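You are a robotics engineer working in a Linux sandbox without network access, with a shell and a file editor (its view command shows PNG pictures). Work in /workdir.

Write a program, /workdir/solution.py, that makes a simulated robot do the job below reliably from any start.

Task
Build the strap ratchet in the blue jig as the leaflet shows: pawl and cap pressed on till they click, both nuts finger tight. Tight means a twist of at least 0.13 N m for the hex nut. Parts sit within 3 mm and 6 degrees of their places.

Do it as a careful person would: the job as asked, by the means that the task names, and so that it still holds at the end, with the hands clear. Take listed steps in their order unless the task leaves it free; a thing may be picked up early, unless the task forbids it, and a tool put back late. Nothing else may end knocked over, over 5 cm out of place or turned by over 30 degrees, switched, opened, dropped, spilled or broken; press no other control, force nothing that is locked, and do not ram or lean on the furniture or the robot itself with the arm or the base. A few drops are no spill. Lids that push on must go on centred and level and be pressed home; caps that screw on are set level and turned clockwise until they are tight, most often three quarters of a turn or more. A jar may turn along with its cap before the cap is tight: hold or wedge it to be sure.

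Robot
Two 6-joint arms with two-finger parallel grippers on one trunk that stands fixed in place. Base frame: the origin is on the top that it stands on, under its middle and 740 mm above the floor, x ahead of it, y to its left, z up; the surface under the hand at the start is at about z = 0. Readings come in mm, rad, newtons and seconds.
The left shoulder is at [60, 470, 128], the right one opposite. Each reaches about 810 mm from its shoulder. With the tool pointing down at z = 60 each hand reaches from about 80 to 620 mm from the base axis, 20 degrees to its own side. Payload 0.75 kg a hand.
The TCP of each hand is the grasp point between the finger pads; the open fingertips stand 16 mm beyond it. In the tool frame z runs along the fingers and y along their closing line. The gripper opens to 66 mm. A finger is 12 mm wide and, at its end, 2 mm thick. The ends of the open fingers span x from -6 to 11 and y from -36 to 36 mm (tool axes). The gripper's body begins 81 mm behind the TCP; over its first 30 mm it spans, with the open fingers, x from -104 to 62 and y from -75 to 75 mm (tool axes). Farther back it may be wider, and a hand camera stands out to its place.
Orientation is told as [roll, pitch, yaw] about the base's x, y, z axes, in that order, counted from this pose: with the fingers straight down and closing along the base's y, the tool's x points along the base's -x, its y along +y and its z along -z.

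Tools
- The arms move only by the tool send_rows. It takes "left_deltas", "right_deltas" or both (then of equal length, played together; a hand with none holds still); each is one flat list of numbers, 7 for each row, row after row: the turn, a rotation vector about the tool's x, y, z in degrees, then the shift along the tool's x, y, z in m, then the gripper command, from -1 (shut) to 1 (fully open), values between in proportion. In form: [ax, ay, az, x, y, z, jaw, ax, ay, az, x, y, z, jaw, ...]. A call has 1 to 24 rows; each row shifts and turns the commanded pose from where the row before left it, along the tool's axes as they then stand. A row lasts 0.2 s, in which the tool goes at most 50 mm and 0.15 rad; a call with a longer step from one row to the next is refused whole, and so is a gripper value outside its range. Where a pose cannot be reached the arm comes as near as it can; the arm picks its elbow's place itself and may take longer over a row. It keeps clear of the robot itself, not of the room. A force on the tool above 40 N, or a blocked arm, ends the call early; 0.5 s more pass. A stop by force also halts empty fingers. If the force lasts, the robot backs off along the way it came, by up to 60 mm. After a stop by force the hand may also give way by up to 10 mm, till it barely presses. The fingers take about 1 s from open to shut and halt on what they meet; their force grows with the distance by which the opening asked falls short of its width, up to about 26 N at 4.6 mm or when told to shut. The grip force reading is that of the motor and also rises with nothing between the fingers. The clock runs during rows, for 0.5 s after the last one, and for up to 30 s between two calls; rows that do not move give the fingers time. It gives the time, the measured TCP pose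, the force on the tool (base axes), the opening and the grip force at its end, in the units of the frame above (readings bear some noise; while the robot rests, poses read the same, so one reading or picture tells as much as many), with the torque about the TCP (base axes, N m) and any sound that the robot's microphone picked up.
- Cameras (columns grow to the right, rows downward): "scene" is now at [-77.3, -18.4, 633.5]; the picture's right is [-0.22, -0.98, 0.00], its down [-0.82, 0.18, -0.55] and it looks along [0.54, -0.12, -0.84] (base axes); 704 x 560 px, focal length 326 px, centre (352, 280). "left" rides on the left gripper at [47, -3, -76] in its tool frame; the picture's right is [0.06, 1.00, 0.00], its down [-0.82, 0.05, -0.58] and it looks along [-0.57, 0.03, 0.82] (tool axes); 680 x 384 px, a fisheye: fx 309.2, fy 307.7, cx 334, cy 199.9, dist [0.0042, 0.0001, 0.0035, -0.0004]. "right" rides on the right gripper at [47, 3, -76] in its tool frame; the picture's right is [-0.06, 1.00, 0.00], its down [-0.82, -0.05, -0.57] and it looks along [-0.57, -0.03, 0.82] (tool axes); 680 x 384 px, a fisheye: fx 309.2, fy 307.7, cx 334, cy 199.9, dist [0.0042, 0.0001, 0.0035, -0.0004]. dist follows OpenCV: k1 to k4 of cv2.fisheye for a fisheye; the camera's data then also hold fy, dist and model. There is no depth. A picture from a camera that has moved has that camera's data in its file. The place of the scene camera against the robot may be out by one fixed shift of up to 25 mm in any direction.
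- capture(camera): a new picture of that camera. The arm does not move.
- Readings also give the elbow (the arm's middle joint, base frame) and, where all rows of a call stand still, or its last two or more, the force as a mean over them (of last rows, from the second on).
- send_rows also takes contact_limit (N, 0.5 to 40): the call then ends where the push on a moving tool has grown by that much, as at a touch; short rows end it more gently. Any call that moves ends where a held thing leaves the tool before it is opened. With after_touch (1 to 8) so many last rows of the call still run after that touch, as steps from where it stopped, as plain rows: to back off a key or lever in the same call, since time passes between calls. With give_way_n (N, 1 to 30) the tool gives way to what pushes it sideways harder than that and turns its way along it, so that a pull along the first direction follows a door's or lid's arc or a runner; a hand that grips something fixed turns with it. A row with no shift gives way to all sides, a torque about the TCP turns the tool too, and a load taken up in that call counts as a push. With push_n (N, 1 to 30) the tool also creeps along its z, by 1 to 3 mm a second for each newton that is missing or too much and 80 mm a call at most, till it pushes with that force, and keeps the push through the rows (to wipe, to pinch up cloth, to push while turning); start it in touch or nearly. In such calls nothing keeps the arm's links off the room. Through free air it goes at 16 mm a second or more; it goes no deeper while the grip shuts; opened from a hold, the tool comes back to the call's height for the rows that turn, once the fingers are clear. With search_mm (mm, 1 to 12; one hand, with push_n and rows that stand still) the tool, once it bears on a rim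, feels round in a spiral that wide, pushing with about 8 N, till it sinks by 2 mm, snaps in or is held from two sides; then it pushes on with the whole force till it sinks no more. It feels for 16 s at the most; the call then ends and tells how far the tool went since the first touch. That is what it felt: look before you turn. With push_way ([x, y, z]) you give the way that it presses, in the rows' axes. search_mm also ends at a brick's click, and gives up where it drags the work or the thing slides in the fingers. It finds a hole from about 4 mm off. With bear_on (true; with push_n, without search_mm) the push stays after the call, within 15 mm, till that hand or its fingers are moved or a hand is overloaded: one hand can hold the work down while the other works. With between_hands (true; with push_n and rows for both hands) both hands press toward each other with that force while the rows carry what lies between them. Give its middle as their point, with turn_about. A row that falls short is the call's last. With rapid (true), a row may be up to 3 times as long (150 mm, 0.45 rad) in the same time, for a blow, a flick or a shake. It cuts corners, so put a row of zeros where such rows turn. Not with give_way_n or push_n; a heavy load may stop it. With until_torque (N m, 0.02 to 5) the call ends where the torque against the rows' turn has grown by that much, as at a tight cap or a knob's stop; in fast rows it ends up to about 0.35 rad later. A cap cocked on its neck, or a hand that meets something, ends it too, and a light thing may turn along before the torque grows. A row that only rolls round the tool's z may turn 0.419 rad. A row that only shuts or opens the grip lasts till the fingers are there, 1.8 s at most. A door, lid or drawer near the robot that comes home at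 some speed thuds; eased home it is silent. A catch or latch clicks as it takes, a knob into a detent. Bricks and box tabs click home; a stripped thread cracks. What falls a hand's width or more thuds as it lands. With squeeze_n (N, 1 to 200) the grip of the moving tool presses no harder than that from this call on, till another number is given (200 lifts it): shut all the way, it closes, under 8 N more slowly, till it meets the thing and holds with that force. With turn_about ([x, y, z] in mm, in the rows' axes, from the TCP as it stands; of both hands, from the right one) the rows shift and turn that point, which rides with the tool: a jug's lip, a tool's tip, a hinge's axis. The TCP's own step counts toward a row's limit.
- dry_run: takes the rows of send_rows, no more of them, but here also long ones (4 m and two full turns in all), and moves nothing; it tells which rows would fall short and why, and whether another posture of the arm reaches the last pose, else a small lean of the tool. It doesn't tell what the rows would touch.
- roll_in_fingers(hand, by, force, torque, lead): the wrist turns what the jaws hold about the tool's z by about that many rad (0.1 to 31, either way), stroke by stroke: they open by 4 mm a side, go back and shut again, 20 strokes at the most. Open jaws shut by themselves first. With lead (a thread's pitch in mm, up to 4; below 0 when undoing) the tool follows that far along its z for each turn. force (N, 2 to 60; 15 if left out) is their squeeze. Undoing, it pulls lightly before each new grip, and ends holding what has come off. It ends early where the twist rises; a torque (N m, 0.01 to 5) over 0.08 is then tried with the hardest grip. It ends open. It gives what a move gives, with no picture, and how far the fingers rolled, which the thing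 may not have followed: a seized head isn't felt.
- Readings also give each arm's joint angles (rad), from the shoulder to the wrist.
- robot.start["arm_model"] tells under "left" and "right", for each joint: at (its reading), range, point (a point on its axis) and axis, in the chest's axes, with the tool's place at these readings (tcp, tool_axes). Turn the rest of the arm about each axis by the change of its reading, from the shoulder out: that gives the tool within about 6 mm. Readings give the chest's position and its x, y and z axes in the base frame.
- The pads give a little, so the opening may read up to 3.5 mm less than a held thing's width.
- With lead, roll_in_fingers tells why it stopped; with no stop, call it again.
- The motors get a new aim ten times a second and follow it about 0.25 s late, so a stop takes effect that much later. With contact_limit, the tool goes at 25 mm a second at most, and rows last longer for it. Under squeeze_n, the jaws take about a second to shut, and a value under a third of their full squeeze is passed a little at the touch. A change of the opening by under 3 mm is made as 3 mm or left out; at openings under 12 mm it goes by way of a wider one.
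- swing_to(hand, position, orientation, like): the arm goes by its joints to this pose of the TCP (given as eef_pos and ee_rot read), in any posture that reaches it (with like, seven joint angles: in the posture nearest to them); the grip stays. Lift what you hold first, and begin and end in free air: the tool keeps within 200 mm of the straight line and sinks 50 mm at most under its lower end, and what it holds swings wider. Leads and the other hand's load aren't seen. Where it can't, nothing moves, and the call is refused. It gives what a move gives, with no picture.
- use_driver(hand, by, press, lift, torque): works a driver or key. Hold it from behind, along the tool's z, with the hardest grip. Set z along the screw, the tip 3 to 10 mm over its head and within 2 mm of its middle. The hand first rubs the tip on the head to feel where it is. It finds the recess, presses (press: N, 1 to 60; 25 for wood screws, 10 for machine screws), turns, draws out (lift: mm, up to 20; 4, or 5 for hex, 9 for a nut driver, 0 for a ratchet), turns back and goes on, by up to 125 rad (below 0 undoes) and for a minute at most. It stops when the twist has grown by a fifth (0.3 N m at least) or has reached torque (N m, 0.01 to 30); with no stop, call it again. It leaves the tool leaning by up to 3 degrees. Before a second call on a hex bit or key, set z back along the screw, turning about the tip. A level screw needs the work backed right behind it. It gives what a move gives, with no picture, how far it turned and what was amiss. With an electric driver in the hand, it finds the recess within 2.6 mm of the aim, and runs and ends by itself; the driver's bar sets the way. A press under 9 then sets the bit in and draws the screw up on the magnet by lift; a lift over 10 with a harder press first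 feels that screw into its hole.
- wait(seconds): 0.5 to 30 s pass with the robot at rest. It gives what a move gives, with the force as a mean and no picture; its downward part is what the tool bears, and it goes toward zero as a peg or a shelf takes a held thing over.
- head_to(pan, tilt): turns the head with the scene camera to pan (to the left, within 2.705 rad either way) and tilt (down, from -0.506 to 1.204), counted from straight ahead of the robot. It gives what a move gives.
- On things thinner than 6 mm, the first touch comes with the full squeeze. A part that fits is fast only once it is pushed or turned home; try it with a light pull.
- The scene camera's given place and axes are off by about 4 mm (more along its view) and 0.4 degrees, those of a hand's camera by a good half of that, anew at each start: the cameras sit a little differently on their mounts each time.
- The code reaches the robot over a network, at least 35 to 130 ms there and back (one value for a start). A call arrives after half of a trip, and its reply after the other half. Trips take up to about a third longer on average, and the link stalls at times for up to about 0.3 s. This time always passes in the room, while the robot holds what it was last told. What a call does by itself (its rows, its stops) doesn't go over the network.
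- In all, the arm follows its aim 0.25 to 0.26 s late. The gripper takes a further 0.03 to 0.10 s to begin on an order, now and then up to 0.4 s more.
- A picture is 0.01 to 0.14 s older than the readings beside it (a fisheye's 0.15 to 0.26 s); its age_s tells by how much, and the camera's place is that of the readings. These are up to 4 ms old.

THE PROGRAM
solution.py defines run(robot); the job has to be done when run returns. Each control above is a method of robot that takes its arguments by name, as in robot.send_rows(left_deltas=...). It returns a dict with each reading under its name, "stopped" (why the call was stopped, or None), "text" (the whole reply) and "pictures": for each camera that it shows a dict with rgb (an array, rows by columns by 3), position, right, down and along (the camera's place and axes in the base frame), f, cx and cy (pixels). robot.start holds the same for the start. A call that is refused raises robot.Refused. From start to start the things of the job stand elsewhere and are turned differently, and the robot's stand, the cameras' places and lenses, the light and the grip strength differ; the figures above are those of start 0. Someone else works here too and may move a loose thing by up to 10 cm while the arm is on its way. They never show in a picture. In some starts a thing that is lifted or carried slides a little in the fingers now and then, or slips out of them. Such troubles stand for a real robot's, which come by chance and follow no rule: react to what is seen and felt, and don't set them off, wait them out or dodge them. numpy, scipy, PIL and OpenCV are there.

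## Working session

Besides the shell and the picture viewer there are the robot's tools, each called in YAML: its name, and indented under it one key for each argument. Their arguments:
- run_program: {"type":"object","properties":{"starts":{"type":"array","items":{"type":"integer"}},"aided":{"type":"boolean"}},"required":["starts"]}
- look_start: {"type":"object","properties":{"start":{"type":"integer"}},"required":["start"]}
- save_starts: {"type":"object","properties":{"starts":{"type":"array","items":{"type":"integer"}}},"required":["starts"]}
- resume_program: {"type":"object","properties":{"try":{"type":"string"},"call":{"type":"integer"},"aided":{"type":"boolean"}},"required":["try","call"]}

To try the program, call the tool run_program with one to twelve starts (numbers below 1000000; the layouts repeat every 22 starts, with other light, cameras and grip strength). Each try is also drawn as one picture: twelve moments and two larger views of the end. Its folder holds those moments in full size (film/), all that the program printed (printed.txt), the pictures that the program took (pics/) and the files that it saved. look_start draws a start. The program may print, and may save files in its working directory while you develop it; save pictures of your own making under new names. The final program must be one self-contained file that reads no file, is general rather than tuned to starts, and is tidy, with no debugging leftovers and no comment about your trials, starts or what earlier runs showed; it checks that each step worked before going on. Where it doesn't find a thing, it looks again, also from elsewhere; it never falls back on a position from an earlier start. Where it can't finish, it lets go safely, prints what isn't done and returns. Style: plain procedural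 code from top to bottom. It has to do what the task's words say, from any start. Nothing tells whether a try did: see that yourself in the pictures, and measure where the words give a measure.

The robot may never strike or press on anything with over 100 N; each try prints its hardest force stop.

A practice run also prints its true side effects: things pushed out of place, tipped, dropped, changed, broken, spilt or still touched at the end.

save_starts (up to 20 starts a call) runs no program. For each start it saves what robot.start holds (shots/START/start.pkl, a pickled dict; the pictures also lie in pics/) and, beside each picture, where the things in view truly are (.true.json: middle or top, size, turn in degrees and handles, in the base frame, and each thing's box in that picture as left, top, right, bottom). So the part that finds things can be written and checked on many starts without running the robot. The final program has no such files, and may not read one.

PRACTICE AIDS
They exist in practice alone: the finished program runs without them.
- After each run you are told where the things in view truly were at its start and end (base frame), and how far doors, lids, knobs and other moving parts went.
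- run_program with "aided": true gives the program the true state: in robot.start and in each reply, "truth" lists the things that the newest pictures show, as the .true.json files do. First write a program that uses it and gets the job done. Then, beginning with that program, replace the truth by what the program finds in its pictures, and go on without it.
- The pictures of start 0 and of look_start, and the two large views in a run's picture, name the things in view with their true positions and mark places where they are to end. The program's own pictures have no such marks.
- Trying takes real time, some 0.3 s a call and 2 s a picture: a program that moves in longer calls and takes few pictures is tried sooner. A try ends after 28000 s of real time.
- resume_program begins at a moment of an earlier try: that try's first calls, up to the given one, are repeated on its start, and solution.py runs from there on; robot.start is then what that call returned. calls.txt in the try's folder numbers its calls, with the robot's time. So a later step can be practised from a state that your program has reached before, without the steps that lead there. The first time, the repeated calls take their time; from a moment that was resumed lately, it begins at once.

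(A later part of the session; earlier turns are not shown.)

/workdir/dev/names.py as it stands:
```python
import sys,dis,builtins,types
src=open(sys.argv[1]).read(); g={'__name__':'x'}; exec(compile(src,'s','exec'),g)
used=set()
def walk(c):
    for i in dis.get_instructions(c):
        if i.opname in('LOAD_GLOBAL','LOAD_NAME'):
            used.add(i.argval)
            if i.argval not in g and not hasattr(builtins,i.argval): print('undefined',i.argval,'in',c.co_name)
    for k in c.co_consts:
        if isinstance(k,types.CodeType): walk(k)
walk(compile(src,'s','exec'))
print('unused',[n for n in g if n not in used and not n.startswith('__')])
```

```bash
cd /workdir && cat src/e_find.py src/f_plan.py
```

```text
# ---------------------------------------------------------------- finding the parts

# The least and the most brightness, red over green and green over blue of a paint.
STEEL, BLACK = ((0.6, -0.2, -0.08), (9, 0.3, 0.3)), ((0, -0.2, -0.15), (1.05, 0.3, 0.3))
BRASS, ORANGE, RED = ((0.4, -0.1, 0.45), (9, 0.65, 2)), ((0.3, 0.7, 0.33), (9, 2, 2)), ((0.3, 0.55, -0.3), (9, 2, 0.33))
LYING = np.pi / 2

# Per part: its paint, the height and radii of its rings, the turns in which it looks different, and the tilts and
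# spins with which it may rest when it does not stand. A part that could pass for a piece of another comes after it.
LOOKS = {
    "lower handle arm": (STEEL, 4, (11.45, 20), np.arange(36) * np.pi / 18, []),
    "lower frame plate": (BRASS, 4, (11.45, 21), np.arange(36) * np.pi / 18, []),
    "upper frame plate": (BRASS, 4, (11.45, 21), np.arange(36) * np.pi / 18, []),
    "upper handle arm": (STEEL, 4, (11.45, 20), np.arange(36) * np.pi / 18, []),
    "wheel": (STEEL, 4, (11.4, 23), np.arange(36) * np.pi / 36, []),
    "spool": (STEEL, 9.8, (15,), np.arange(8) * np.pi / 8, [(1.62, a) for a in np.arange(4) * np.pi / 4]),
    "grip": (ORANGE, 70, (6.2, 13.9), [0], [(LYING, 0), (1.4, 0)]),
    "sleeve": (BRASS, 54, (6.3, 9.45), [0], [(LYING, 0), (1.35, 0)]),
    "pawl": (RED, 12.9, (3.1, 8.9), ANY_TURN, [(LYING, 1.72), (LYING, -0.95)]),
    "cap": (BLACK, 11, (15.35,), [0], [(0.45, 0), (LYING, 0)]),
    "nut": (STEEL, 12, (6, 10.2), ANY_TURN[:4], list(product((0.4, 0.75), (0, np.pi / 6))) + [(LYING, np.pi / 6)]),
}
TABLE = np.array([(x, y, 0) for x in range(0, 650, 30) for y in range(-630, 631, 30)
                  if np.hypot(x - 60, abs(y) - 470) < 680], float)
SKINS = {name: skin(part, 3) for name, part in SHAPES.items()}

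# Where the parts lie on their stands.
STANDS = ((BOARD, [("wheel", flat(x, 0, 21, a)) for x in (-60, 40) for a in HALF_TURNS]),
          (REST, [("lower handle arm", flat(-57.5, 110, 21, 0)), ("lower frame plate", flat(50, 35, 21, np.pi)),
                  ("upper frame plate", flat(50, -40, 21, np.pi)), ("upper handle arm", flat(-57.5, -115, 21, 0))]))


def standing(without=None):
    """All that stands on the table, as pairs of shape and pose."""
    return (cell.furniture + [(cell.assembly, cell.jig)]
            + [(part.shape, part.pose) for part in cell.loose if part is not without])


def forget(part):
    cell.loose = [other for other in cell.loose if other is not part]


def painted(tones, paint):
    colours = np.concatenate([tones[..., :1], tones[..., 1:] / (tones[..., :1] + 0.1)], -1)
    return ((colours > paint[0]) & (colours < paint[1])).all(-1)


def from_above(picture):
    """The picture as a camera in its place would take it looking straight down: the rays, the tones and the edges,
    as vectors that turn twice as fast as the edges do."""
    if "above" not in picture:
        steps = np.arange(-340, 340) / 300
        rays = np.stack(np.meshgrid(steps, steps, -1.0), -1)[:, :, 0]
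        uv = pixels(picture, rays @ picture["eye"][:3, :3])
        inside = in_picture(picture, uv) & (size(rays) < 1.55)
        crop = np.ix_(inside.any(1), inside.any(0))
        tones = sample(picture["tones"], uv[crop])
        gx, gy = (cv2.Sobel(tones, cv2.CV_32F, *order) / 8 for order in ((1, 0), (0, 1)))
        edges = np.array([(gx * gx - gy * gy).sum(2), 2 * (gx * gy).sum(2)])
        edges *= inside[crop] / (np.hypot(*edges) + (0.03 * (tones[..., 0] + 0.3)) ** 2)
        picture["above"] = rays[crop], tones, edges
    return picture["above"]


def best_spots(picture, scores, least, z):
    """The points at the height z where the scores, seen from above, have their peaks and nothing known stands."""
    eye, peaks = picture["eye"][:3, 3], (scores == cv2.dilate(scores, np.ones((21, 21)))) & (scores > least)
    points = eye + from_above(picture)[0][peaks][np.argsort(-scores[peaks])] * (eye[2] - z)
    return points[~hidden(apply(inv(picture["eye"]), points), np.zeros(3), before_camera(picture, standing()))][:4]


def ring_spots(picture, radii, z):
    radii = np.array(radii) * 300 / (picture["eye"][2, 3] - z)
    x, y = np.meshgrid(*[np.arange(-int(radii.max()) - 3, int(radii.max()) + 4)] * 2)
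    band = sum(np.exp(-((np.hypot(x, y) - r) / 1.2) ** 2) / r for r in radii)
    kernels = np.array([x * x - y * y, 2 * x * y]) * band / band.sum() / (x * x + y * y + 1e-6)
    scores = sum(cv2.filter2D(edges, -1, kernel) for edges, kernel in zip(from_above(picture)[2], kernels))
    return best_spots(picture, scores, 0.42, z)


def paint_spots(picture, paint):
    _, tones, edges = from_above(picture)
    share, detail, *common = (cv2.GaussianBlur(image.astype(np.float32), (0, 0), 2000 / picture["eye"][2, 3])
                              for image in (painted(tones, paint), np.hypot(*edges), *edges))
    return best_spots(picture, share * (detail - np.hypot(*common)), 0.03, 10)


def middle_of(part):
    return apply(part.pose, part.shape["middle"])


def lowest(name, T):
    return apply(T, SHAPES[name]["corners"])[:, 2].min()


def fit_part(picture, name, T, things, tilt=0.005):
    """Fits a loose part from a rough pose, trying its turns. Returns the pose and the share of its edges found."""
    part, doubt = SHAPES[name], restate(spread(8, [tilt, tilt, 0.25]), pose(turn=T[:3, :3].T))
    best = measure(picture, part, T, doubt, things, (6, 4, 2))
    if name in ("spool", "wheel") and best[2] > 0.4:
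        turned = search(picture, part, [best[0] @ pose(turn=k * np.pi / 14 * Z) for k in range(14)], 0, things)
        best = max([best] + [measure(picture, part, U, doubt, things, (4, 2)) for _, U in turned[:2]],
                   key=lambda fit: fit[2])
    return best[0], best[2]


def likeness(picture, name, T, found):
    """How well the picture shows the part at T, of whose edges that share was found."""
    part, points = SHAPES[name], apply(inv(picture["eye"]) @ T, SKINS[name])
    uv = pixels(picture, points)
    shown = in_picture(picture, uv) & ~hidden(points, np.zeros(3), picture["cover"])
    if shown.mean() < 0.6 or not painted(np.median(sample(picture["tones"], uv[shown]), 0), LOOKS[name][0]):
        return 0.0
    upper = dict(part, edges=part["edges"][part["edges"][:, 2] > 4.5])
    if len(upper["edges"]) and found > 0.6 and measure(picture, upper, T, spread(0.3, 0.003), reaches=(2,))[2] < 0.55:
        return 0.0
    return found + 0.08 * ("lower" in name) - 0.2 * (1 - shown.mean())


def upright_finds(picture, name):
    """The score, name, pose and camera's place for each place where the picture may show the part standing."""
    (_, height, radii, turns, _), finds = LOOKS[name], []
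    floor = 14 if height == 4 else 4
    for spot in ring_spots(picture, radii, floor + height):
        for _, T in search(picture, SHAPES[name], [flat(*spot[:2], floor, a) for a in turns], 0)[:1]:
            T, found = fit_part(picture, name, T, standing())
            finds.append((likeness(picture, name, T, found), name, levelled(T), picture["eye"][:3, 3]))
    return finds


def fallen_finds(picture, name, spots):
    """The same for the part lying or leaning at these spots."""
    part, eye, finds = SHAPES[name], picture["eye"][:3, 3], []
    turns = [pose(turn=Rotation.from_euler("ZYZ", (a, *stance)).as_matrix()) for a in ANY_TURN
             for stance in LOOKS[name][4]]
    for spot in spots:
        guesses = [pose((*spot[:2], -lowest(name, T @ pose(-part["middle"])))) @ T @ pose(-part["middle"]) for T in turns]
        for _, T in search(picture, part, guesses, int(150 * (part["middle"][2] + 12) / size(spot - eye)))[:4]:
            T, found = fit_part(picture, name, T, standing(), 0.15)
            finds.append((likeness(picture, name, T, found) * (-12 < lowest(name, T) < 16), name, T, eye))
    return finds


def sort_out(finds, names, least):
    """The parts of these names that the finds show, each in a place of its own, and the names that are left."""
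    parts, names = [], list(names)
    for score, name, T, eye in sorted(finds, key=lambda find: (list(LOOKS).index(find[1]), -find[0])):
        middle, others = apply(T, [SHAPES[name]["middle"]]), [(part.shape, part.pose) for part in cell.loose + parts]
        if name in names and score > least and clearance(middle, others) > 8 and not hidden(middle, eye, others)[0]:
            parts.append(SimpleNamespace(name=name, shape=SHAPES[name], pose=T))
            parts[-1].score = score  #D
            names.remove(name)
    return parts, names


def in_view(picture, points):
    """Which points of the table the picture shows from near and from steeply above."""
    local, cover = apply(inv(picture["eye"]), points), before_camera(picture, cell.furniture)
    seen = in_picture(picture, pixels(picture, local), 28) & (size(local) < min(1.3 * picture["eye"][2, 3], 450))
    for aside in (-22 * X, 22 * X, 22 * Y):
        seen[seen] = ~hidden(local[seen] + aside, np.zeros(3), cover)
    return seen


def find_stands(pictures):
    """Finds the board and the rest from the parts that lie on them."""
    for stand, slots in STANDS:
        guesses = [levelled(part.pose @ inv(slot)) for part in cell.loose for name, slot in slots if name == part.name]
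        if guesses:
            points = apply(guesses[0], skin(stand, 40))
            views = sorted(pictures, key=lambda picture: -in_view(picture, points).sum())[:3]
            fits = [[measure(picture, stand, T, spread([3, 3, 1], [0.002, 0.002, 0.02]), standing(), (6, 3))
                     for picture in views] for T in guesses]
            say("stand", np.array([sum(fit[2] for fit in some) for some in fits]))  #D
            T = max(max(fits, key=lambda some: sum(fit[2] for fit in some)), key=lambda fit: fit[2])[0]
            cell.stands.append((stand, flat(*T[:2, 3], 0, yaw_of(T))))


def list_views(lens):
    """The poses from which the hands can look down on the table, each with the points of it that it shows."""
    cell.views = []
    for arm, far, angle, turn in product(arms.values(), range(170, 600, 100), np.arange(-0.7, 1.8, 0.35), (0, 1.3, -1.3)):
        heading = -arm.side * angle
        T = viewpoint(arm, apply(flat(*arm.shoulder[:2], 0, heading), far * X), heading + turn, 330, slant=0.2)
        if T is not None and passable(arm, T):
            seen = in_view(dict(lens, eye=T @ arm.mount, cover=fingers(inv(arm.mount), OPEN)), TABLE)
            cell.views.append(SimpleNamespace(hand=arm.hand, pose=T, seen=seen, worth=1.0))


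def look_from(arm, T):
    use(arm)
    arm.jaw = OPEN
    travel(arm, T)
    return look(arm)


def look_at(point, distance, arm=None):
    """A picture of the point from near, taken with this arm if it can, else with the nearer one."""
    for arm in sorted(arms.values(), key=lambda each: (each is not arm, size(point - each.shoulder))):
        for turn in (0, 0.8, -0.8, 1.6, -1.6):
            T = viewpoint(arm, point, bearing(arm, point) + turn, distance, slant=0.25)
            if T is not None and passable(arm, T):
                return look_from(arm, T)
    return None


def sweep(names, unseen, pictures):
    """Adds to the pictures till the parts are found standing or the unseen points of the table have been seen.
    Returns the names of those not found."""
    finds, parts, missing, hand = [], [], names, None
    for count in range(len(pictures) + 25):
        if count == len(pictures):
            view = max(cell.views, key=lambda view: (view.seen & unseen).sum() * view.worth * (1 + (view.hand == hand)))
            if (view.seen & unseen).sum() < 3:
                break
            hand, view.worth, unseen = view.hand, view.worth / 3, unseen & ~view.seen
            pictures.append(look_from(arms[hand], view.pose))
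            keep("scan", pictures[-1])  #D
        unseen = unseen & ~in_view(pictures[count], TABLE)
        finds += [find for name in set(missing) for find in upright_finds(pictures[count], name)]
        parts, missing = sort_out(finds, names, 0.77)
        if not missing:
            break
    cell.loose += parts
    say("sweep", len(pictures), "unseen", unseen.sum(), "missing", missing, [(p.name[:7], round(p.score, 2)) for p in parts])  #D
    return missing


def find_fallen(name, pictures):
    """Takes a near look where the pictures may show the part lying or leaning. Returns whether it is found."""
    hints = [find for picture in pictures for find in fallen_finds(picture, name, paint_spots(picture, LOOKS[name][0]))]
    for hint in sort_out(hints, [name] * 5, 0.6)[0]:
        picture = look_at(middle_of(hint), 190)
        finds = fallen_finds(picture, name, [middle_of(hint)]) + upright_finds(picture, name) if picture else []
        parts = sort_out(finds, [name], 0.66)[0]
        say("hint", name, "%.2f" % hint.score, middle_of(hint), "near", [(round(f[0], 2), round(57.3 * tilt_of(f[2]))) for f in finds]); picture and keep("hint", picture, name=name, T=(parts or [hint])[0].pose)  #D
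        if parts:
            cell.loose += parts
            return True
    return False


def seek(names, near=None, pictures=()):
    """Finds the parts of these names: first round the point `near`, then all over the table."""
    pictures = list(pictures)
    for radius in (np.inf, np.inf) if near is None else (150, np.inf):
        names = sweep(names, size(TABLE - (0 if near is None else near * [1, 1, 0])) < radius, pictures)
        if not cell.stands:
            find_stands(pictures)
        names = [name for name in names if not (LOOKS[name][4] and find_fallen(name, pictures))]
        if not names:
            return
        pictures = []
    raise Trouble("not found: " + ", ".join(names))


# ---------------------------------------------------------------- choosing a grasp

LEANS = (0, 0.17, -0.17, 0.35, -0.35, 0.52, -0.52)
STEEP_LEANS = (0.7, -0.7, 0.85, -0.85, 1.0, -1.0)

# Per part: the point between the pads, the height of the fingertips, the width there and the tool's turns on the part.
GRASPS = {
    "spool": ((0, 0, 36), 24, 22, [a for a in ANY_TURN if abs(np.sin(a)) < 0.8]),
    "lower handle arm": ((115, 0, 28), 16, 12, [a for a in ANY_TURN if abs(np.sin(a)) > 0.9]),
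    "wheel": ((0, 0, 2), -3.5, 48, [a + np.pi / 14 for a in np.arange(14) * np.pi / 7]),
    "lower frame plate": ((24, 0, 46), 34, 34, HALF_TURNS),
    "grip": ((0, 0, 30), 18, 28, ANY_TURN),
    "sleeve": ((0, 0, 28), 16, 19, ANY_TURN),
    "upper frame plate": ((46, 0, 2), -4, 37, HALF_TURNS),
    "upper handle arm": ((52, 0, 2), -4, 36, HALF_TURNS),
    "cap": ((0, 0, 7), 2.5, 31, ANY_TURN),
    "pawl": ((0, 0, 8.5), 4.5, 18, [a for a in ANY_TURN if abs(np.sin(a + 0.35)) < 0.6]),
    "nut": ((0, 0, 7), 2.5, 19, np.arange(6) * np.pi / 3),
}
PAD_X, TIP_Z = 3.8, 15.8


def grasp_pose(point, tips, turn, lean, pad=PAD_X):
    """The tool's pose that has the point between the pads and the lowest corner of the fingertips at this height."""
    G = pose(point, turn * Z) @ pose(turn=-lean * Y) @ pose(turn=DOWN)
    beyond = (point[2] - tips - 5.2 * abs(np.sin(lean))) / np.cos(lean)
    return G @ pose((-pad, 0, (np.clip(beyond, 3, 7) if abs(lean) > 0.6 else beyond) - TIP_Z))


def passable(arm, T):
    """Whether the arm keeps clear of its own base and of the camera's pole round this pose."""
    if joints(arm, T)[2] < 2.3 and size(T[:2, 3]) > 200:
        return True
    T = moved(T, 4 * unit((arm.shoulder - T[:3, 3]) * [1, 1, 0]) - 5 * Z)
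    over, there = (joints(arm, U) - arm.offsets for U in (raised(arm, T, 200), T))
    aims = [forward(arm, q) for q in [*np.linspace(joints(arm, arm.aim), over, 6)[1:], there]]
    answer = robot.dry_run(**rows_for(arm, arm.aim, aims))["text"]
    return "fall short" not in answer or "other arm" in answer


def room(T, opening, things, rise=60):
    """How far the gripper stays from the things on its way straight down to T."""
    points = apply(T, gripper_points(opening))
    if points[:, 2].min() < -4 or apply(T, BODY_SKIN)[:, 2].min() < 8:
        return 0
    return clearance(np.vstack([points + z * Z for z in np.linspace(0, rise, 4)]), things, 12)


def grasps(name, leans, height):
    """The tool's poses on a part that is taken or set down at this height."""
    point, tips, _, turns = GRASPS[name]
    if tips < 0 and height < 15:
        tips = -0.5
    pad = 0 if name == "nut" else PAD_X
    return np.array([grasp_pose(point, tips, turn, lean, pad) for turn, lean in product(turns, leans)])


def effort(arm, places, holds, rise):
    """How ill it suits the arm to come down on each of the places (rows) with each of the grasps (columns)."""
    T = np.array(places)[:, None] @ holds
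    lean, cant = np.arccos(np.clip(-T[..., 2, 2], -1, 1)), np.abs(T[..., 2, 1])
    return strain(arm, T) + strain(arm, moved(T, rise * Z)) + np.where(lean < 1.1, 1.25 * lean + 3 * cant, np.inf)


def plan(part, places, rise, leans, dues=0.0):
    """The best way to take the part to one of the places, each with its due, from `rise` above: arm, grasp and
    place, or None."""
    holds = grasps(part.name, leans, min(part.pose[2, 3], places[0][2, 3]))
    hands, width = list(arms.values()), GRASPS[part.name][2]
    costs = np.array([effort(arm, [part.pose], holds, 35) + effort(arm, places, holds, rise)
                      + np.reshape(dues, (-1, 1)) for arm in hands])
    things, best, rooms = standing(part) + cell.stands, (np.inf, None), {}
    for h, p, g in zip(*np.unravel_index(np.argsort(costs, None), costs.shape)):
        arm, P, G = hands[h], places[p], holds[g]
        if costs[h, p, g] >= best[0]:
            break
        if (h, g) not in rooms:
            gap = room(part.pose @ G, min(width + 12, OPEN), things)
            rooms[h, g] = gap if gap > 1 and passable(arm, part.pose @ G) else 0
        if rooms[h, g] and costs[h, p, g] + 6 / rooms[h, g] - 0.5 < best[0]:
            gap = min(rooms[h, g], 3 + room(P @ G, min(width + 8, OPEN), things, rise))
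            if gap > 3 or gap == rooms[h, g]:
                if costs[h, p, g] + 6 / gap - 0.5 < best[0] and passable(arm, P @ G):
                    best = (costs[h, p, g] + 6 / gap - 0.5, (arm, G, P))
    return best[1]


def free_spots(part):
    """The poses in which the part can stand clear of everything on the table, each with a due for being near
    something or far away."""
    things, outline, spots, dues = standing(part) + cell.stands, skin(part.shape, 12), [], []
    for x, y in product(range(125, 520, 35), range(-420, 421, 35)):
        for yaw in ANY_TURN[::2] if clearance(np.array([(x, y, 5)]), things) > 20 else ():
            gap = clearance(apply(flat(x, y, 0, yaw), outline), things, 60)
            if gap > 18:
                spots.append(flat(x, y, 0, yaw))
                far = size((x, y, 0) - part.pose[:3, 3])
                dues.append(40 / gap + far / 500 + 2 * (far < 25))
    return np.array(spots), np.array(dues)


def plan_relay(part, places, rise, leans):
    """The best way to stand the part on a free spot of the table, from where it can go on to one of the places."""
    (spots, dues), holds = free_spots(part), grasps(part.name, leans, 0)
    dues += np.min([(effort(arm, places, holds, rise).min(0) + effort(arm, spots, holds, 35)).min(1)
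                    for arm in arms.values()], 0)
    some = np.argsort(dues)[:600]
    return plan(part, spots[some], 25, LEANS + STEEP_LEANS * int(tilt_of(part.pose) > 0.3), dues[some])
```

```bash
cd /workdir && cat src/g_hand.py; cat src/z_dev.py; cat trials/t14.py; cat mk.sh lg.sh
```

```text
# ---------------------------------------------------------------- taking and setting down

def held_pose(arm):
    return tool(arm) @ arm.grasp


def see_part(picture, part):
    """Measures a loose part anew, from near. Returns whether it is there."""
    things, eye, middle, T = standing(part), picture["eye"][:3, 3], part.shape["middle"], part.pose
    for reach in (40, 10):
        for _, U in search(picture, part.shape, [T @ pose(turn=a * Z) for a in (0, -0.07, 0.07)], reach, things)[:1]:
            ray = apply(U, middle) - eye
            turned = pose(turn=T[:3, :3]) @ pose(turn=yaw_of(inv(T) @ U) * Z)
            T = moved(turned, eye + ray * (middle_of(part) - eye)[2] / ray[2] - apply(turned, middle))
    (held, sure), (free, found) = (fit_part(picture, part.name, T, things, tilt) for tilt in (0.005, 0.15))
    say("seen", part.name, "found %.2f free %.2f tilt %.0f" % (sure, found, 57.3 * tilt_of(free)), six(inv(part.pose) @ held) * DEG); keep("seen " + part.name, picture, T=held, name=part.name)  #D
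    if tilt_of(part.pose) < 0.01 and (found < sure + 0.1 or tilt_of(free) < 0.1):
        free, found = levelled(held), sure
    if found > 0.5:
        part.pose = free
    return found > 0.5


def see_around(picture, part):
    """Measures anew what stands next to the part."""
    for other in cell.loose:
        if other is not part and clearance(apply(part.pose, [GRASPS[part.name][0]]), [(other.shape, other.pose)], 60) < 60:
            T, found = fit_part(picture, other.name, other.pose, standing(other))
            if found > 0.7 and tilt_of(other.pose) < 0.01:
                other.pose = levelled(T)
    for k, (stand, T) in enumerate(cell.stands):
        T, _, found = measure(picture, stand, T, spread([3, 3, 2], [0.002, 0.002, 0.01]), standing(), (8, 5, 2))
        if found > 0.6:
            cell.stands[k] = stand, levelled(T)


def see_held(arm, picture, afresh=False):
    """Measures how the part sits in the fingers."""
    T, pads, others = held_pose(arm), inv(arm.grasp) @ pose((PAD_X, 0, 10)), [(cell.assembly, cell.jig)]
    part, doubt = arm.held.shape, restate(spread([1.5, 0.7, 1.5], [0.02, 0.05, 0.04]), pads)
    best = measure(picture, part, T, doubt, others, (8, 5, 3, 2))
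    if best[2] < 0.75 or afresh:
        wide = restate(spread([3, 1, 3], [0.08, 0.15, 0.15]), pads)
        guesses = [T @ pads @ pose((x, 0, z), b * Y) @ inv(pads)
                   for x, z in ((0, 0), (0, -4), (0, 4), (-3, 0), (3, 0)) for b in np.arange(-3, 4) * 0.1]
        guesses += [best[0] @ about(np.array(GRASPS[arm.held.name][0]), a * Z) for a in np.arange(-9, 10) * 0.1]
        fits = [measure(picture, part, guess, wide, others, (8, 5, 3, 2))
                for _, guess in search(picture, part, guesses, 0, others)[:8]]
        best = max(fits + [best], key=lambda fit: fit[2] + 0.06 * (fit is best))
    say("  held found %.2f" % best[2], six(inv(T @ pads) @ best[0] @ pads) * DEG, "w", arm.opening); keep("hand " + arm.held.name, picture, T=best[0], name=arm.held.name)  #D
    arm.grasp = inv(tool(arm)) @ best[0]
    if best[2] < 0.4:
        raise Trouble(f"the {arm.held.name} does not sit in the fingers as it should")


def home_in(arm, T, point):
    """Steers the tool's `point` down to where it lies at T, or till it bears on something. Returns how far above
    that it stays."""
    for count in range(7):
        off = apply(tool(arm), point) - apply(T, point)
        say("   down", off, "lag %.1f" % lag(arm))  #D
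        if off[2] < 1.2 and size(off[:2]) < 0.9 + 0.15 * count or lag(arm) > 7:
            break
        steer(arm, moved(T, max(off[2] - 5, 0) * Z), point)
    return apply(tool(arm), point)[2] - apply(T, point)[2]


def take(arm, part, G):
    """Picks the part up with the grasp G. Returns False where a near look calls for another plan."""
    (point, _, width, _), before = GRASPS[part.name], part.pose
    top = apply(before, part.shape["corners"])[:, 2].max()
    picture = look_from(arm, raised(arm, before @ G, max((before @ G)[2, 3] + 55, top + 35)))
    cell.spot = middle_of(part)
    if not see_part(picture, part):
        forget(part)
        return False
    see_around(picture, part)
    T, change, arm.jaw = part.pose @ G, six(inv(before @ G) @ part.pose @ G), min(width + 12, OPEN)
    if size(change[:3]) > 15 or size(change[3:]) > 0.15 or room(T, arm.jaw, standing(part) + cell.stands) < 0.5:
        return False
    come_to(arm, moved(T, 4 * Z))
    short = home_in(arm, T, np.array([PAD_X, 0, 10]))
    if short < 4:
        set_jaw(arm, 0)
    say("closed", arm.opening, "short %.1f" % short)  #D
    if not -4.5 < arm.opening - width < 2.5:
        raise Trouble(f"the fingers missed the {part.name}")
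    arm.grasp, arm.held = inv(tool(arm)) @ part.pose, part
    arm.grasp = moved(arm.grasp, -apply(arm.grasp, point)[1] * Y)
    forget(part)
    rise(arm, 35)
    see_held(arm, look(arm), afresh=True)
    return True


def above(arm, target):
    """How far the held part is above its target."""
    return held_pose(arm)[2, 3] - target[2, 3]


def lead(arm, target, up):
    """One small move of the held part toward the place `up` above its target."""
    steer(arm, moved(target, up * Z) @ inv(arm.grasp), arm.grasp[:3, 3])
    status(arm, target, "   lead %.0f" % up)  #D


def sink(arm, target, to, step=3.0, firm=3.5):
    """Lowers the held part till it is `to` above its target, or till it bears on something so that the tool stays
    behind by `firm`. Returns whether it got there."""
    free = max(lag(arm), 0)
    while above(arm, target) > to:
        before = above(arm, target)
        depth = min(step, before - to + 2)
        if not shift(arm, -depth * Z, 8):
            return False
        status(arm, target, "   sink")  #D
        if before - above(arm, target) > max(0.6 * depth, depth - 4):
            free = max(lag(arm), 0)
        elif lag(arm) - free > firm:
            return False
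    return True


def let_go(arm):
    """Opens the fingers and lifts them clear of the part."""
    part, arm.held = arm.held, None
    part.pose = levelled(held_pose(arm))
    cell.spot = middle_of(part)
    shift(arm, max(lag(arm), 0) * Z, rest=0)
    set_jaw(arm, arm.opening + 10)
    rise(arm, max(apply(part.pose, part.shape["corners"])[:, 2].max() + 30 - tool(arm)[2, 3], 45))
    return part


def set_down(arm, spot):
    """Stands the held part on the table."""
    travel(arm, moved(spot, 14 * Z) @ inv(arm.grasp))
    see_held(arm, look(arm))
    if tilt_of(held_pose(arm)) > 0.04:
        come_to(arm, moved(spot, 10 * Z) @ inv(arm.grasp))
    sink(arm, spot, -8, 4, 2.5)
    cell.loose.append(let_go(arm))


def fetch(name, places, rise):
    """Takes a part of this name with a grasp that suits one of the places, if need be by way of the table.
    Returns the arm and the place."""
    leans = (0,) if name == "nut" else LEANS
    for _ in range(8):
        find_missing()
        parts = [part for part in cell.loose if part.name == name]
        parts.sort(key=lambda part: size(middle_of(part) - places[0][:3, 3]))
        ways = ((part, planner, planner(part, places, rise, leans)) for planner in (plan, plan_relay)
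                for turns in range(1 + (name in ("grip", "sleeve", "nut"))) for part in map(upended, parts, [turns] * 2))
        part, planner, way = next((found for found in ways if found[2]), (None, None, None))
        if not way:
            raise Trouble(f"no hand can get at the {name}")
        arm, G, place = way
        say("=====", name, planner.__name__, arm.hand, "from", middle_of(part).round(), "tilt %.0f" % (57.3 * tilt_of(part.pose)), "lean %.0f" % (180 - 57.3 * tilt_of(G)), "turn %.0f" % (57.3 * yaw_of(G @ pose(turn=DOWN))), "to", place[:3, 3].round(), joints(arm, place @ G))  #D
        if take(arm, part, G):
            if planner is plan:
                return arm, place
            set_down(arm, place)
    raise Trouble(f"the {name} cannot be taken")


def upended(part, turn_over):
    """The part; where it lies and both its ends are alike, with the other end counted as its top if that is asked."""
    if turn_over and tilt_of(part.pose) > 1.2:
        part.pose = part.pose @ about(part.shape["middle"], np.pi * X)
    return part


def back_off(arm):
    """Gets the hand up and free. What it holds goes back on the table."""
    if not arm.held:
        set_jaw(arm, max(arm.opening + 10, 30))
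    rise(arm, max(235 - tool(arm)[2, 3], 1))
    if arm.held:
        arm.held.pose, G = held_pose(arm), inv(arm.grasp)
        spots, dues = free_spots(arm.held)
        dues += effort(arm, spots, G[None], 25)[:, 0]
        set_down(arm, next((spots[k] for k in np.argsort(dues) if passable(arm, spots[k] @ G)
                            and room(spots[k] @ G, arm.opening + 10, standing() + cell.stands) > 3), spots[dues.argmin()]))


# ================================================================ DEV ONLY
import pickle as _pk, os as _os, time as _time
np.set_printoptions(precision=2, suppress=True, linewidth=200)
DEG = np.array([1, 1, 1, 57.3, 57.3, 57.3])
LOG = []


class Logged:
    def __init__(s, r):
        s.r = r; s.start = r.start; s.Refused = r.Refused; s.n = 0; s.truth = r.start.get("truth"); s.clock = r.start["clock"]
        LOG.append(("start", {}, r.start))

    def __getattr__(s, name):
        def call(**k):
            reply = getattr(s.r, name)(**k)
            s.n += 1
            LOG.append((name, k, reply))
            if reply.get("truth"): s.truth = reply["truth"]
            s.clock = reply.get("clock", s.clock)
            if name != "dry_run" and (reply.get("stopped") or any("reach" in key for key in reply)):
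                print("   !!", s.n, name, reply.get("stopped"), [(key, reply[key]) for key in reply if "reach" in key])
            for key in reply:
                if "sound" in key or "hear" in key: print("   SOUND", s.n, key, reply[key])
            return reply
        return call


def say(*a):
    print("[%d %.0fs]" % (robot.n, robot.clock), *a)


def status(arm, target, tag):
    say(tag, six(inv(target) @ held_pose(arm)) * DEG, "pull", (goal(arm)[:3, 3] - tool(arm)[:3, 3]).round(1))


def checkpoint(name):
    _pk.dump(dict(arms=arms, cell=cell, n=robot.n), open("ck_%s.pkl" % name, "wb"))
    say("checkpoint", name)


def restore(path):
    d = _pk.load(open(path, "rb")); arms.update(d["arms"]); cell.__dict__.update(d["cell"].__dict__); robot.n = d["n"]


def keep(tag, picture, **k):
    LOG.append(("keep", tag, dict({a: b for a, b in picture.items() if a not in ("tones", "slopes", "cover", "above")}, n=robot.n,
                                  arms=_pk.loads(_pk.dumps(arms)), **k)))


def run(real):
    global robot
    import sys
    robot = Logged(real); out = sys.stdout; sys.stdout = open("log.txt", "w", buffering=1); t0 = _time.time()
    try:
        trial()
    except Exception:
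        import traceback; print(traceback.format_exc())
    say("end", "wall %.0f cpu %.0f" % (_time.time() - t0, _time.process_time()))
    sys.stdout = out; print(open("log.txt").read()[-150:])
    _pk.dump(LOG, open("log.pkl", "wb"))


def trial():
    set_up(robot.start)
    survey()
    for p in cell.loose: say(p.name, middle_of(p).round(), "tilt %.0f" % (57.3 * tilt_of(p.pose)))
    checkpoint("survey")
    for step in STEPS:
        do_step(*step); checkpoint("built%d" % len(cell.built))
    for arm in arms.values(): park(arm)
    say("ALL DONE")
#!/bin/bash
# usage: mk.sh trialfile  -> dev build
cd /workdir/src; cat [a-y]_*.py > /workdir/dev/core.py; cat [a-y]_*.py z_dev.py "$1" > /workdir/solution.py; python3 -c "import ast;ast.parse(open('/workdir/solution.py').read())"
#!/usr/bin/env python3
import sys,re,glob
run=sys.argv[1]; a=int(sys.argv[2]) if len(sys.argv)>2 else 0; b=int(sys.argv[3]) if len(sys.argv)>3 else 10**9; pat=sys.argv[4] if len(sys.argv)>4 else '.'
cap=int(sys.argv[5]) if len(sys.argv)>5 else 60
n=0;out=[]
for l in open(f'/workdir/runs/{run}/log.txt'):
    m=re.match(r'\[(\d+) ',l)
    if m: n=int(m.group(1))
    l=re.sub(r'np.float64\(([^)]*)\)',r'\1',l.rstrip()); l=re.sub(' +',' ',l).replace('[ ','['); l=re.sub(r'^\[(\d+) \d+s\]',r'\1',l); l=re.sub(r'(\d\.\d)\d(?=[ \]])',r'\1',l) if re.search('lead|sink|down|put|wig',l) else l
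    if a<=n<=b and re.search(pat,l): out.append(l[:160])
print('\n'.join(out[:cap])+('\n... %d more'%(len(out)-cap) if len(out)>cap else ''))
```

```bash
cd /workdir && cat src/h_steps.py
```

```text
# ---------------------------------------------------------------- the assembly

# The leaflet's steps: the part, the earlier step whose part it goes on (None: the jig), its place on that, the turns
# that are as good, and how far above its place it first meets its seat.
STEPS = (
    ("spool", None, flat(0, 0, 14, 0), HALF_TURNS, 9.5),
    ("lower handle arm", 0, flat(0, 0, 24, 0), (0,), 88),
    ("wheel", 0, flat(0, 0, 28, 0), HALF_TURNS, 84),
    ("lower frame plate", 0, flat(0, 0, 32, np.pi), (0,), 80),
    ("grip", 1, flat(115, 0, 28, 0), ANY_TURN, 89),
    ("sleeve", 3, flat(-100, 0, 36, 0), ANY_TURN, 72),
    ("upper frame plate", 3, flat(0, 0, 90, np.pi), (0,), 22),
    ("wheel", 0, flat(0, 0, 94, 0), HALF_TURNS, 18),
    ("upper handle arm", 1, flat(0, 0, 98, 0), (0,), 19),
    ("cap", 0, flat(0, 0, 103.5, 0), ANY_TURN, 8.5),
    ("pawl", 6, flat(-55, 4, 94, 0), (0,), 10),
    ("nut", 1, flat(115, 0, 102, 0), ANY_TURN, 15),
    ("nut", 3, flat(-100, 0, 94, 0), ANY_TURN, 14),
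)
# How far above its place a part may rest before it is pressed or screwed home.
PROUD = {"spool": 3.5, "cap": 3, "pawl": 3, "nut": 13}
FASTENED = ("cap", "pawl", "nut")
TIP = 0.1
THREAD_PITCH = 1.75


def find_missing():
    """Looks for the parts that are still needed and whose places are not known."""
    names = [step[0] for step in STEPS[len(cell.built):]]
    for part in cell.loose:
        names.remove(part.name)
    if names:
        seek(names, cell.spot)


def seat(place, mate):
    """The place, shifted as the part that it is on has been seen to sit. A plate also turns with the one under it."""
    if mate is None:
        return place
    name, _, planned, _, _ = STEPS[mate]
    off = cell.built[mate][1] @ inv(planned)
    if name == "spool":
        return moved(place, off[:3, 3] * [1, 1, 0])
    return levelled(off) @ place


def see_jig(picture, key, others=()):
    """The jig's pose in this picture, made level about the point `key` in the jig's axes."""
    T, _, found = measure(picture, cell.assembly, cell.jig, restate(spread(1.5, 0.005), pose(key)), others, (6, 4, 2))
    J = moved(levelled(T), apply(T, key) - apply(levelled(T), key))
    say("  jig found %.2f" % found, six(inv(cell.jig) @ J) * DEG); keep("jig", picture, T=T, shape=cell.assembly)  #D
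    if found < 0.45:
        raise Trouble("the jig is not where it was")
    return J


def see_seat(arm, place, mate, entry):
    """Measures the held part and its seat in a new picture. Returns where the part belongs."""
    picture = look(arm)
    see_held(arm, picture)
    held = [(arm.held.shape, held_pose(arm))]
    jig = see_jig(picture, apply(place, entry * Z), held)
    if mate is not None:
        part, T = cell.built[mate]
        others = held + [(JIG, jig)] + [(other, jig @ U) for other, U in cell.built if U is not T]
        doubt = spread([0.6, 0.6, 0.3], [0.002, 0.002, 0.008])
        fit, covariance, found = measure(picture, part, jig @ T, doubt, others, (4, 2))
        say("  mate found %.2f" % found, six(inv(jig @ T) @ fit) * DEG)  #D
        if found > 0.5:
            cell.built[mate] = part, flat(*(inv(jig) @ fit)[:2, 3], T[2, 3], yaw_of(inv(jig) @ fit))
    return jig @ seat(place, mate)


def line_up(arm, target, up):
    """Brings the held part to `up` above its target, and right over it."""
    off = six(inv(moved(target, up * Z)) @ held_pose(arm))
    if size(off[:2]) > 4.5 or size(off[3:5]) > 0.025 or not -1.5 < off[2] < 12:
        come_to(arm, moved(target, (up + 3) * Z) @ inv(arm.grasp))
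        status(arm, target, "   again")  #D
    for count in range(5):
        off = six(inv(target) @ held_pose(arm))
        if off[2] < up + 1.2 and size(off[:2]) < 0.55 + 0.1 * count and abs(off[5]) < 0.015:
            break
        lead(arm, target, max(up, off[2] - 6))


def enter(arm, target, entry):
    """Lowers the held part past the rim of its seat, feeling round where it bears on it. Returns whether it is in."""
    for _ in range(6):
        if above(arm, target) < entry - 3 or lag(arm) > 2.5:
            break
        lead(arm, target, above(arm, target) - 2.5)
    for radius in (2.0, 3.2, 0):
        if above(arm, target) < entry - 1.2 and sink(arm, target, entry - 3, 2, 2):
            return True
        if radius:
            shift(arm, min(lag(arm) - 3, 1) * Z, rest=0)
            wiggle(arm, radius)
            status(arm, target, "   wiggle")  #D
    return False


def tip_in(arm, target, entry):
    """Sets the spool's flange into its close socket: aslant, near side first. Returns whether it is in."""
    inward = unit((arm.shoulder - cell.jig[:3, 3]) * [1, 1, 0])
    aslant = about(target[:3, 3], TIP * np.cross(Z, inward)) @ target
    line_up(arm, moved(aslant, -1.5 * inward), entry + 3)
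    for _ in range(4):
        if above(arm, target) > entry + 0.7 and lag(arm) < 1.5:
            lead(arm, moved(aslant, -1.5 * inward), max(above(arm, target) - 2, entry - 0.3))
    lead(arm, moved(aslant, 0.6 * inward), entry)
    if not enter(arm, moved(aslant, 0.6 * inward), entry):
        return False
    ends = [joints(arm, T) for T in (goal(arm), about(held_pose(arm)[:3, 3], -TIP * np.cross(Z, inward)) @ goal(arm))]
    return send(arm, [forward(arm, q) for q in np.linspace(*ends, 5)])


def put(arm, place, mate, entry):
    """Lowers the held part onto its seat. Where it catches, it is measured, lifted and tried again a little aside.
    Returns where the part belongs."""
    name = arm.held.name
    inward = unit((arm.shoulder - cell.jig[:3, 3]) * [1, 1, 0])
    T = moved(cell.jig @ seat(place, mate), (entry + 10) * Z)
    travel(arm, about(T[:3, 3], TIP * np.cross(Z, inward) * (name == "spool")) @ T @ inv(arm.grasp))
    target = see_seat(arm, place, mate, entry)
    for attempt in range(6):
        aside = moved(target, 1.0 * (attempt > 1) * np.array([np.cos(2.2 * attempt), np.sin(2.2 * attempt), 0]))
        if name == "spool":
            entered = tip_in(arm, aside, entry)
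        elif attempt and above(arm, target) < entry - 4 and tilt_of(held_pose(arm)) < 0.08:
            shift(arm, (lag(arm) - 3) * Z, rest=0)
            wiggle(arm, 2.5)
            entered = True
        else:
            line_up(arm, aside, entry + 3)
            entered = enter(arm, aside, entry)
        if entered and sink(arm, target, 12, 25):
            sink(arm, target, 0.3, 4, 3.5 + attempt)
        target = see_seat(arm, place, mate, max(above(arm, target), 0))
        status(arm, target, "put %d" % attempt)  #D
        if above(arm, target) < PROUD.get(name, 2) and tilt_of(held_pose(arm)) < 0.12:
            return target
    raise Trouble(f"the {name} does not go onto its seat")


def see_built(picture, name, place, entry):
    """The pose in the jig's axes in which the picture shows the part on its seat, home or not; or None."""
    part = SHAPES[name]
    jig = see_jig(picture, place[:3, 3], [(part, cell.jig @ place)])
    turns = np.arange(-8, 9) * 0.12 if name == "pawl" else (0, 0.12, -0.12, 0.35, -0.35)
    guesses = [jig @ place @ pose(z * Z, a * Z) for z in np.arange(0, entry + 2, 3.0) for a in turns]
    guesses = [jig @ place] + [T for _, T in search(picture, part, guesses, 0, [(cell.assembly, jig)])[:3]]
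    doubt = spread([0.7, 0.7, 2], [0.004, 0.004, 0.08])
    fits = [measure(picture, part, T, doubt, [(cell.assembly, jig)], (6, 4, 2)) for T in guesses]
    T, _, found = max(fits, key=lambda fit: fit[2] + 0.05 * (fit is fits[0]))
    say("built", name, np.array([fit[2] for fit in fits]), six(inv(jig @ place) @ T) * DEG); keep("built " + name, picture, T=T, name=name)  #D
    return levelled(inv(jig) @ T) if found > 0.55 else None


def press_home(arm, post, top):
    """Presses on the point `top` with the shut fingertips, harder and harder. Returns whether it has clicked."""
    point = np.array([PAD_X, 0, TIP_Z])
    T, arm.jaw = moved(post, top - apply(post, point)), 0
    set_jaw(arm, 0, rest=0)
    come_to(arm, moved(T, 6 * Z))
    home_in(arm, moved(T, 1.5 * Z), point)
    for force in (12, 19, 26, 30):
        if "snap" not in cell.sounds:
            down = [float(value) for value in -goal(arm)[2, :3]]
            take_in(robot.send_rows(**rows_for(arm, arm.aim, [arm.aim] * 7), push_n=force, push_way=down))
            arm.aim = arm.told
            say("  push", force, apply(tool(arm), point) - top, arm.force, cell.sounds)  #D
    rise(arm, 45)
    return "snap" in cell.sounds


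def roll(arm, by, down=0.0, step=0.3, axis=0.0, **options):
    """Turns the tool clockwise, as seen from above, and lowers it meanwhile. Returns whether it got there."""
    start, shares = goal(arm), np.linspace(0, 1, int(abs(by) / step) + 2)[1:]
    return send(arm, [moved(start, -down * k * Z) @ about(axis * X, by * k * Z) for k in shares], **options)


def see_nut(arm, nut):
    """The pose of the nut on its stud, turned as nearly like the tool as its six sides allow."""
    picture, yaw = look(arm), yaw_of(tool(arm) @ pose(turn=DOWN))
    doubt = spread([1, 1, 1.5], [0.02, 0.02, 0.15])
    fits = [measure(picture, SHAPES["nut"], flat(*nut[:3, 3] + z * Z, yaw + a), doubt, [(cell.assembly, cell.jig)],
                    (7, 5, 3, 2)) for z in (0, 2) for a in (0, 0.35, -0.35)]
    T, _, found = max(fits, key=lambda fit: fit[2])
    say("   nut %.2f" % found, T[:3, 3] - nut[:3, 3], "to tool", apply(inv(tool(arm)) @ T, 6 * Z), "yaw %.0f" % (57.3 * wrap(yaw_of(T) - yaw, np.pi / 3))); keep("nut", picture, T=T, name="nut")  #D
    if found < 0.45:
        raise Trouble("the nut is not on its stud")
    return flat(*T[:3, 3], yaw + wrap(yaw_of(T) - yaw, np.pi / 3))


def grip_nut(arm, nut, pad):
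    """Shuts the open fingers on the nut's flats, with the nut's axis `pad` beside the tool's."""
    T, point = nut @ grasp_pose((0, 0, 7), 5, 0, 0, pad), np.array([pad, 0, TIP_Z])
    off = six(inv(T) @ tool(arm))
    if size(off[:2]) > 6 or size(off[3:5]) > 0.04 or not -6 < off[2] < 3:
        come_to(arm, moved(T, 3 * Z))
    elif abs(off[5]) > 0.05:
        roll(arm, -off[5], rest=1)
    home_in(arm, moved(T, 0.5 * Z), point)
    set_jaw(arm, 0, rest=0)
    if abs(arm.opening - 18) > 2.5:
        raise Trouble("the fingers missed the nut")


def twist(arm):
    return cell.reply[arm.hand + "_wrist_torque"][2]


def stroke(arm, nut, seat_height):
    """Turns the gripped nut as far as the wrist goes, opens the fingers and turns them back. Returns the nut's new
    pose, and whether it has run freely."""
    by, before = 2.6 - joints(arm, arm.aim)[5], joints(arm, arm.told)[5]
    end = max(nut[2, 3] - by * THREAD_PITCH / (2 * np.pi), seat_height)
    free = roll(arm, by, np.clip(apply(tool(arm), TIP_Z * Z)[2] - end - 5.5, 0, 2), until_torque=0.15)
    nut = moved(nut, -(joints(arm, arm.told)[5] - before) * THREAD_PITCH / (2 * np.pi) * Z)
    say("  stroke", free, "q5 %.2f" % joints(arm, arm.told)[5], "w", arm.opening, "tq", twist(arm), "height %.1f" % (nut[2, 3] - seat_height), "tips %.1f" % (apply(tool(arm), TIP_Z * Z) - nut[:3, 3])[2], "lag %.1f" % lag(arm))  #D
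    arm.held, arm.jaw = None, 32
    shift(arm, max(lag(arm) + 5, 0) * Z, rest=3)
    roll(arm, -np.pi / 3 * np.floor((joints(arm, arm.aim)[5] + (2.7 if free else 0.5)) / (np.pi / 3)), step=0.41)
    return see_nut(arm, nut), free


def tighten(arm, nut):
    """Turns the seated nut in small steps till the twist has grown well over what is asked, and opens the fingers.
    Returns whether it did grow so."""
    roll(arm, 0.1)
    friction, twists = twist(arm), [0]
    grip_nut(arm, nut, PAD_X)
    while len(twists) < 22 and min(twists[-2:]) < 0.26:
        roll(arm, 0.025 if twists[-1] > 0.08 else 0.06, axis=PAD_X)
        twists.append(twist(arm) - friction)
    say("  tighten friction", friction, np.array(twists), "w", arm.opening)  #D
    set_jaw(arm, 32)
    return min(twists[-2:]) >= 0.26


def screw_on(arm, nut, seat_height):
    """Runs the nut down its stud, stroke by stroke, and tightens it. Returns whether it is tight."""
    if arm.held:
        shift(arm, (lag(arm) - 2) * Z)
    else:
        arm.jaw, nut = 32, see_nut(arm, nut)
        grip_nut(arm, nut, 0)
    for _ in range(16):
        nut, free = stroke(arm, nut, seat_height)
        if not free and nut[2, 3] < seat_height + 2:
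            if tighten(arm, nut):
                rise(arm, 45)
                return True
            nut = see_nut(arm, nut)
        grip_nut(arm, nut, 0)
    raise Trouble("the nut does not get tight")


def do_step(name, mate, place, turns, entry):
    """Works at a step of the leaflet till the part is seen to sit in its place, and is fast where it has to be."""
    post, fast = None, False
    for _ in range(12):
        try:
            if post is None:
                seated = cell.jig @ seat(place, mate)
                arm, chosen = fetch(name, [seated @ pose(turn=a * Z) for a in turns], entry + 22)
                post, fast, cell.sounds = chosen @ inv(arm.grasp), name not in FASTENED, ""
                checkpoint("held%d" % len(cell.built))  #D
                target = put(arm, place @ inv(seated) @ chosen, mate, entry)
                post = target @ inv(arm.grasp)
                if name == "nut":
                    fast = screw_on(arm, held_pose(arm), target[2, 3])
                else:
                    let_go(arm)
                set_jaw(arm, OPEN, rest=0)
                picture = look(arm)
            else:
                top = apply(cell.jig @ place, SHAPES[name]["corners"])[:, 2].max()
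                picture = look_from(arm, raised(arm, post, max(post[2, 3] + 45, top + 35)))
            T = see_built(picture, name, seat(place, mate), entry)
            if T is None or not sits(name, inv(seat(place, mate)) @ T, turns):
                say("MISPLACED", name)  #D
                post = None
                cell.loose += [SimpleNamespace(name=name, shape=SHAPES[name], pose=cell.jig @ T)] if T is not None else []
            elif fast:
                cell.built.append((SHAPES[name], flat(*T[:2, 3], place[2, 3], yaw_of(T))))
                cell.assembly = joined([(JIG, np.eye(4))] + cell.built)
                return
            elif name == "nut":
                fast = screw_on(arm, cell.jig @ T, (cell.jig @ place)[2, 3])
            else:
                fast = press_home(arm, post, apply(cell.jig @ T, 13 * Z))
        except Trouble as trouble:
            say("TROUBLE", trouble)  #D
            for each in arms.values():
                post = None if each.held else post
                back_off(each)
    raise Trouble(f"the {name} does not get into its place")


def sits(name, off, turns):
    """Whether a part that is this far off its place sits well enough."""
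    turn = wrap(yaw_of(off), 2 * np.pi / len(turns)) * (len(turns) < 3)
    return off[2, 3] < PROUD.get(name, 2) + 0.5 and abs(turn) < 0.08


def survey():
    """Learns the arms' offsets and finds everything on the table."""
    for arm in arms.values():
        park(arm)
    overview()
    pictures = []
    for arm in arms.values():
        use(arm)
        pictures += calibrate(arm)
    cell.furniture[-1] = LEAFLET, moved(cell.furniture[-1][1], (cell.jig - cell.jig_guess)[:3, 3] * [1, 1, 0])
    for picture in pictures:
        arm = arms[picture["hand"]]
        picture.update(eye=forward(arm, picture["joints"] + arm.offsets) @ arm.mount, cover=fingers(inv(arm.mount), OPEN))
    list_views(pictures[0])
    seek([step[0] for step in STEPS], pictures=pictures)
```

```bash
cd /workdir && nproc && free -g && ./mk.sh /workdir/trials/t14.py && python3 dev/names.py solution.py; ls runs | tail -8
```

```text
2
               total        used        free      shared  buff/cache   available
Mem:               3           0           3           0           0           3
Swap:              0           0           0
unused ['_os', 'restore', 'run']
036_start15
036_start4
036_start8
037_start1
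037_start17
037_start2
038_start1
038_start17
```

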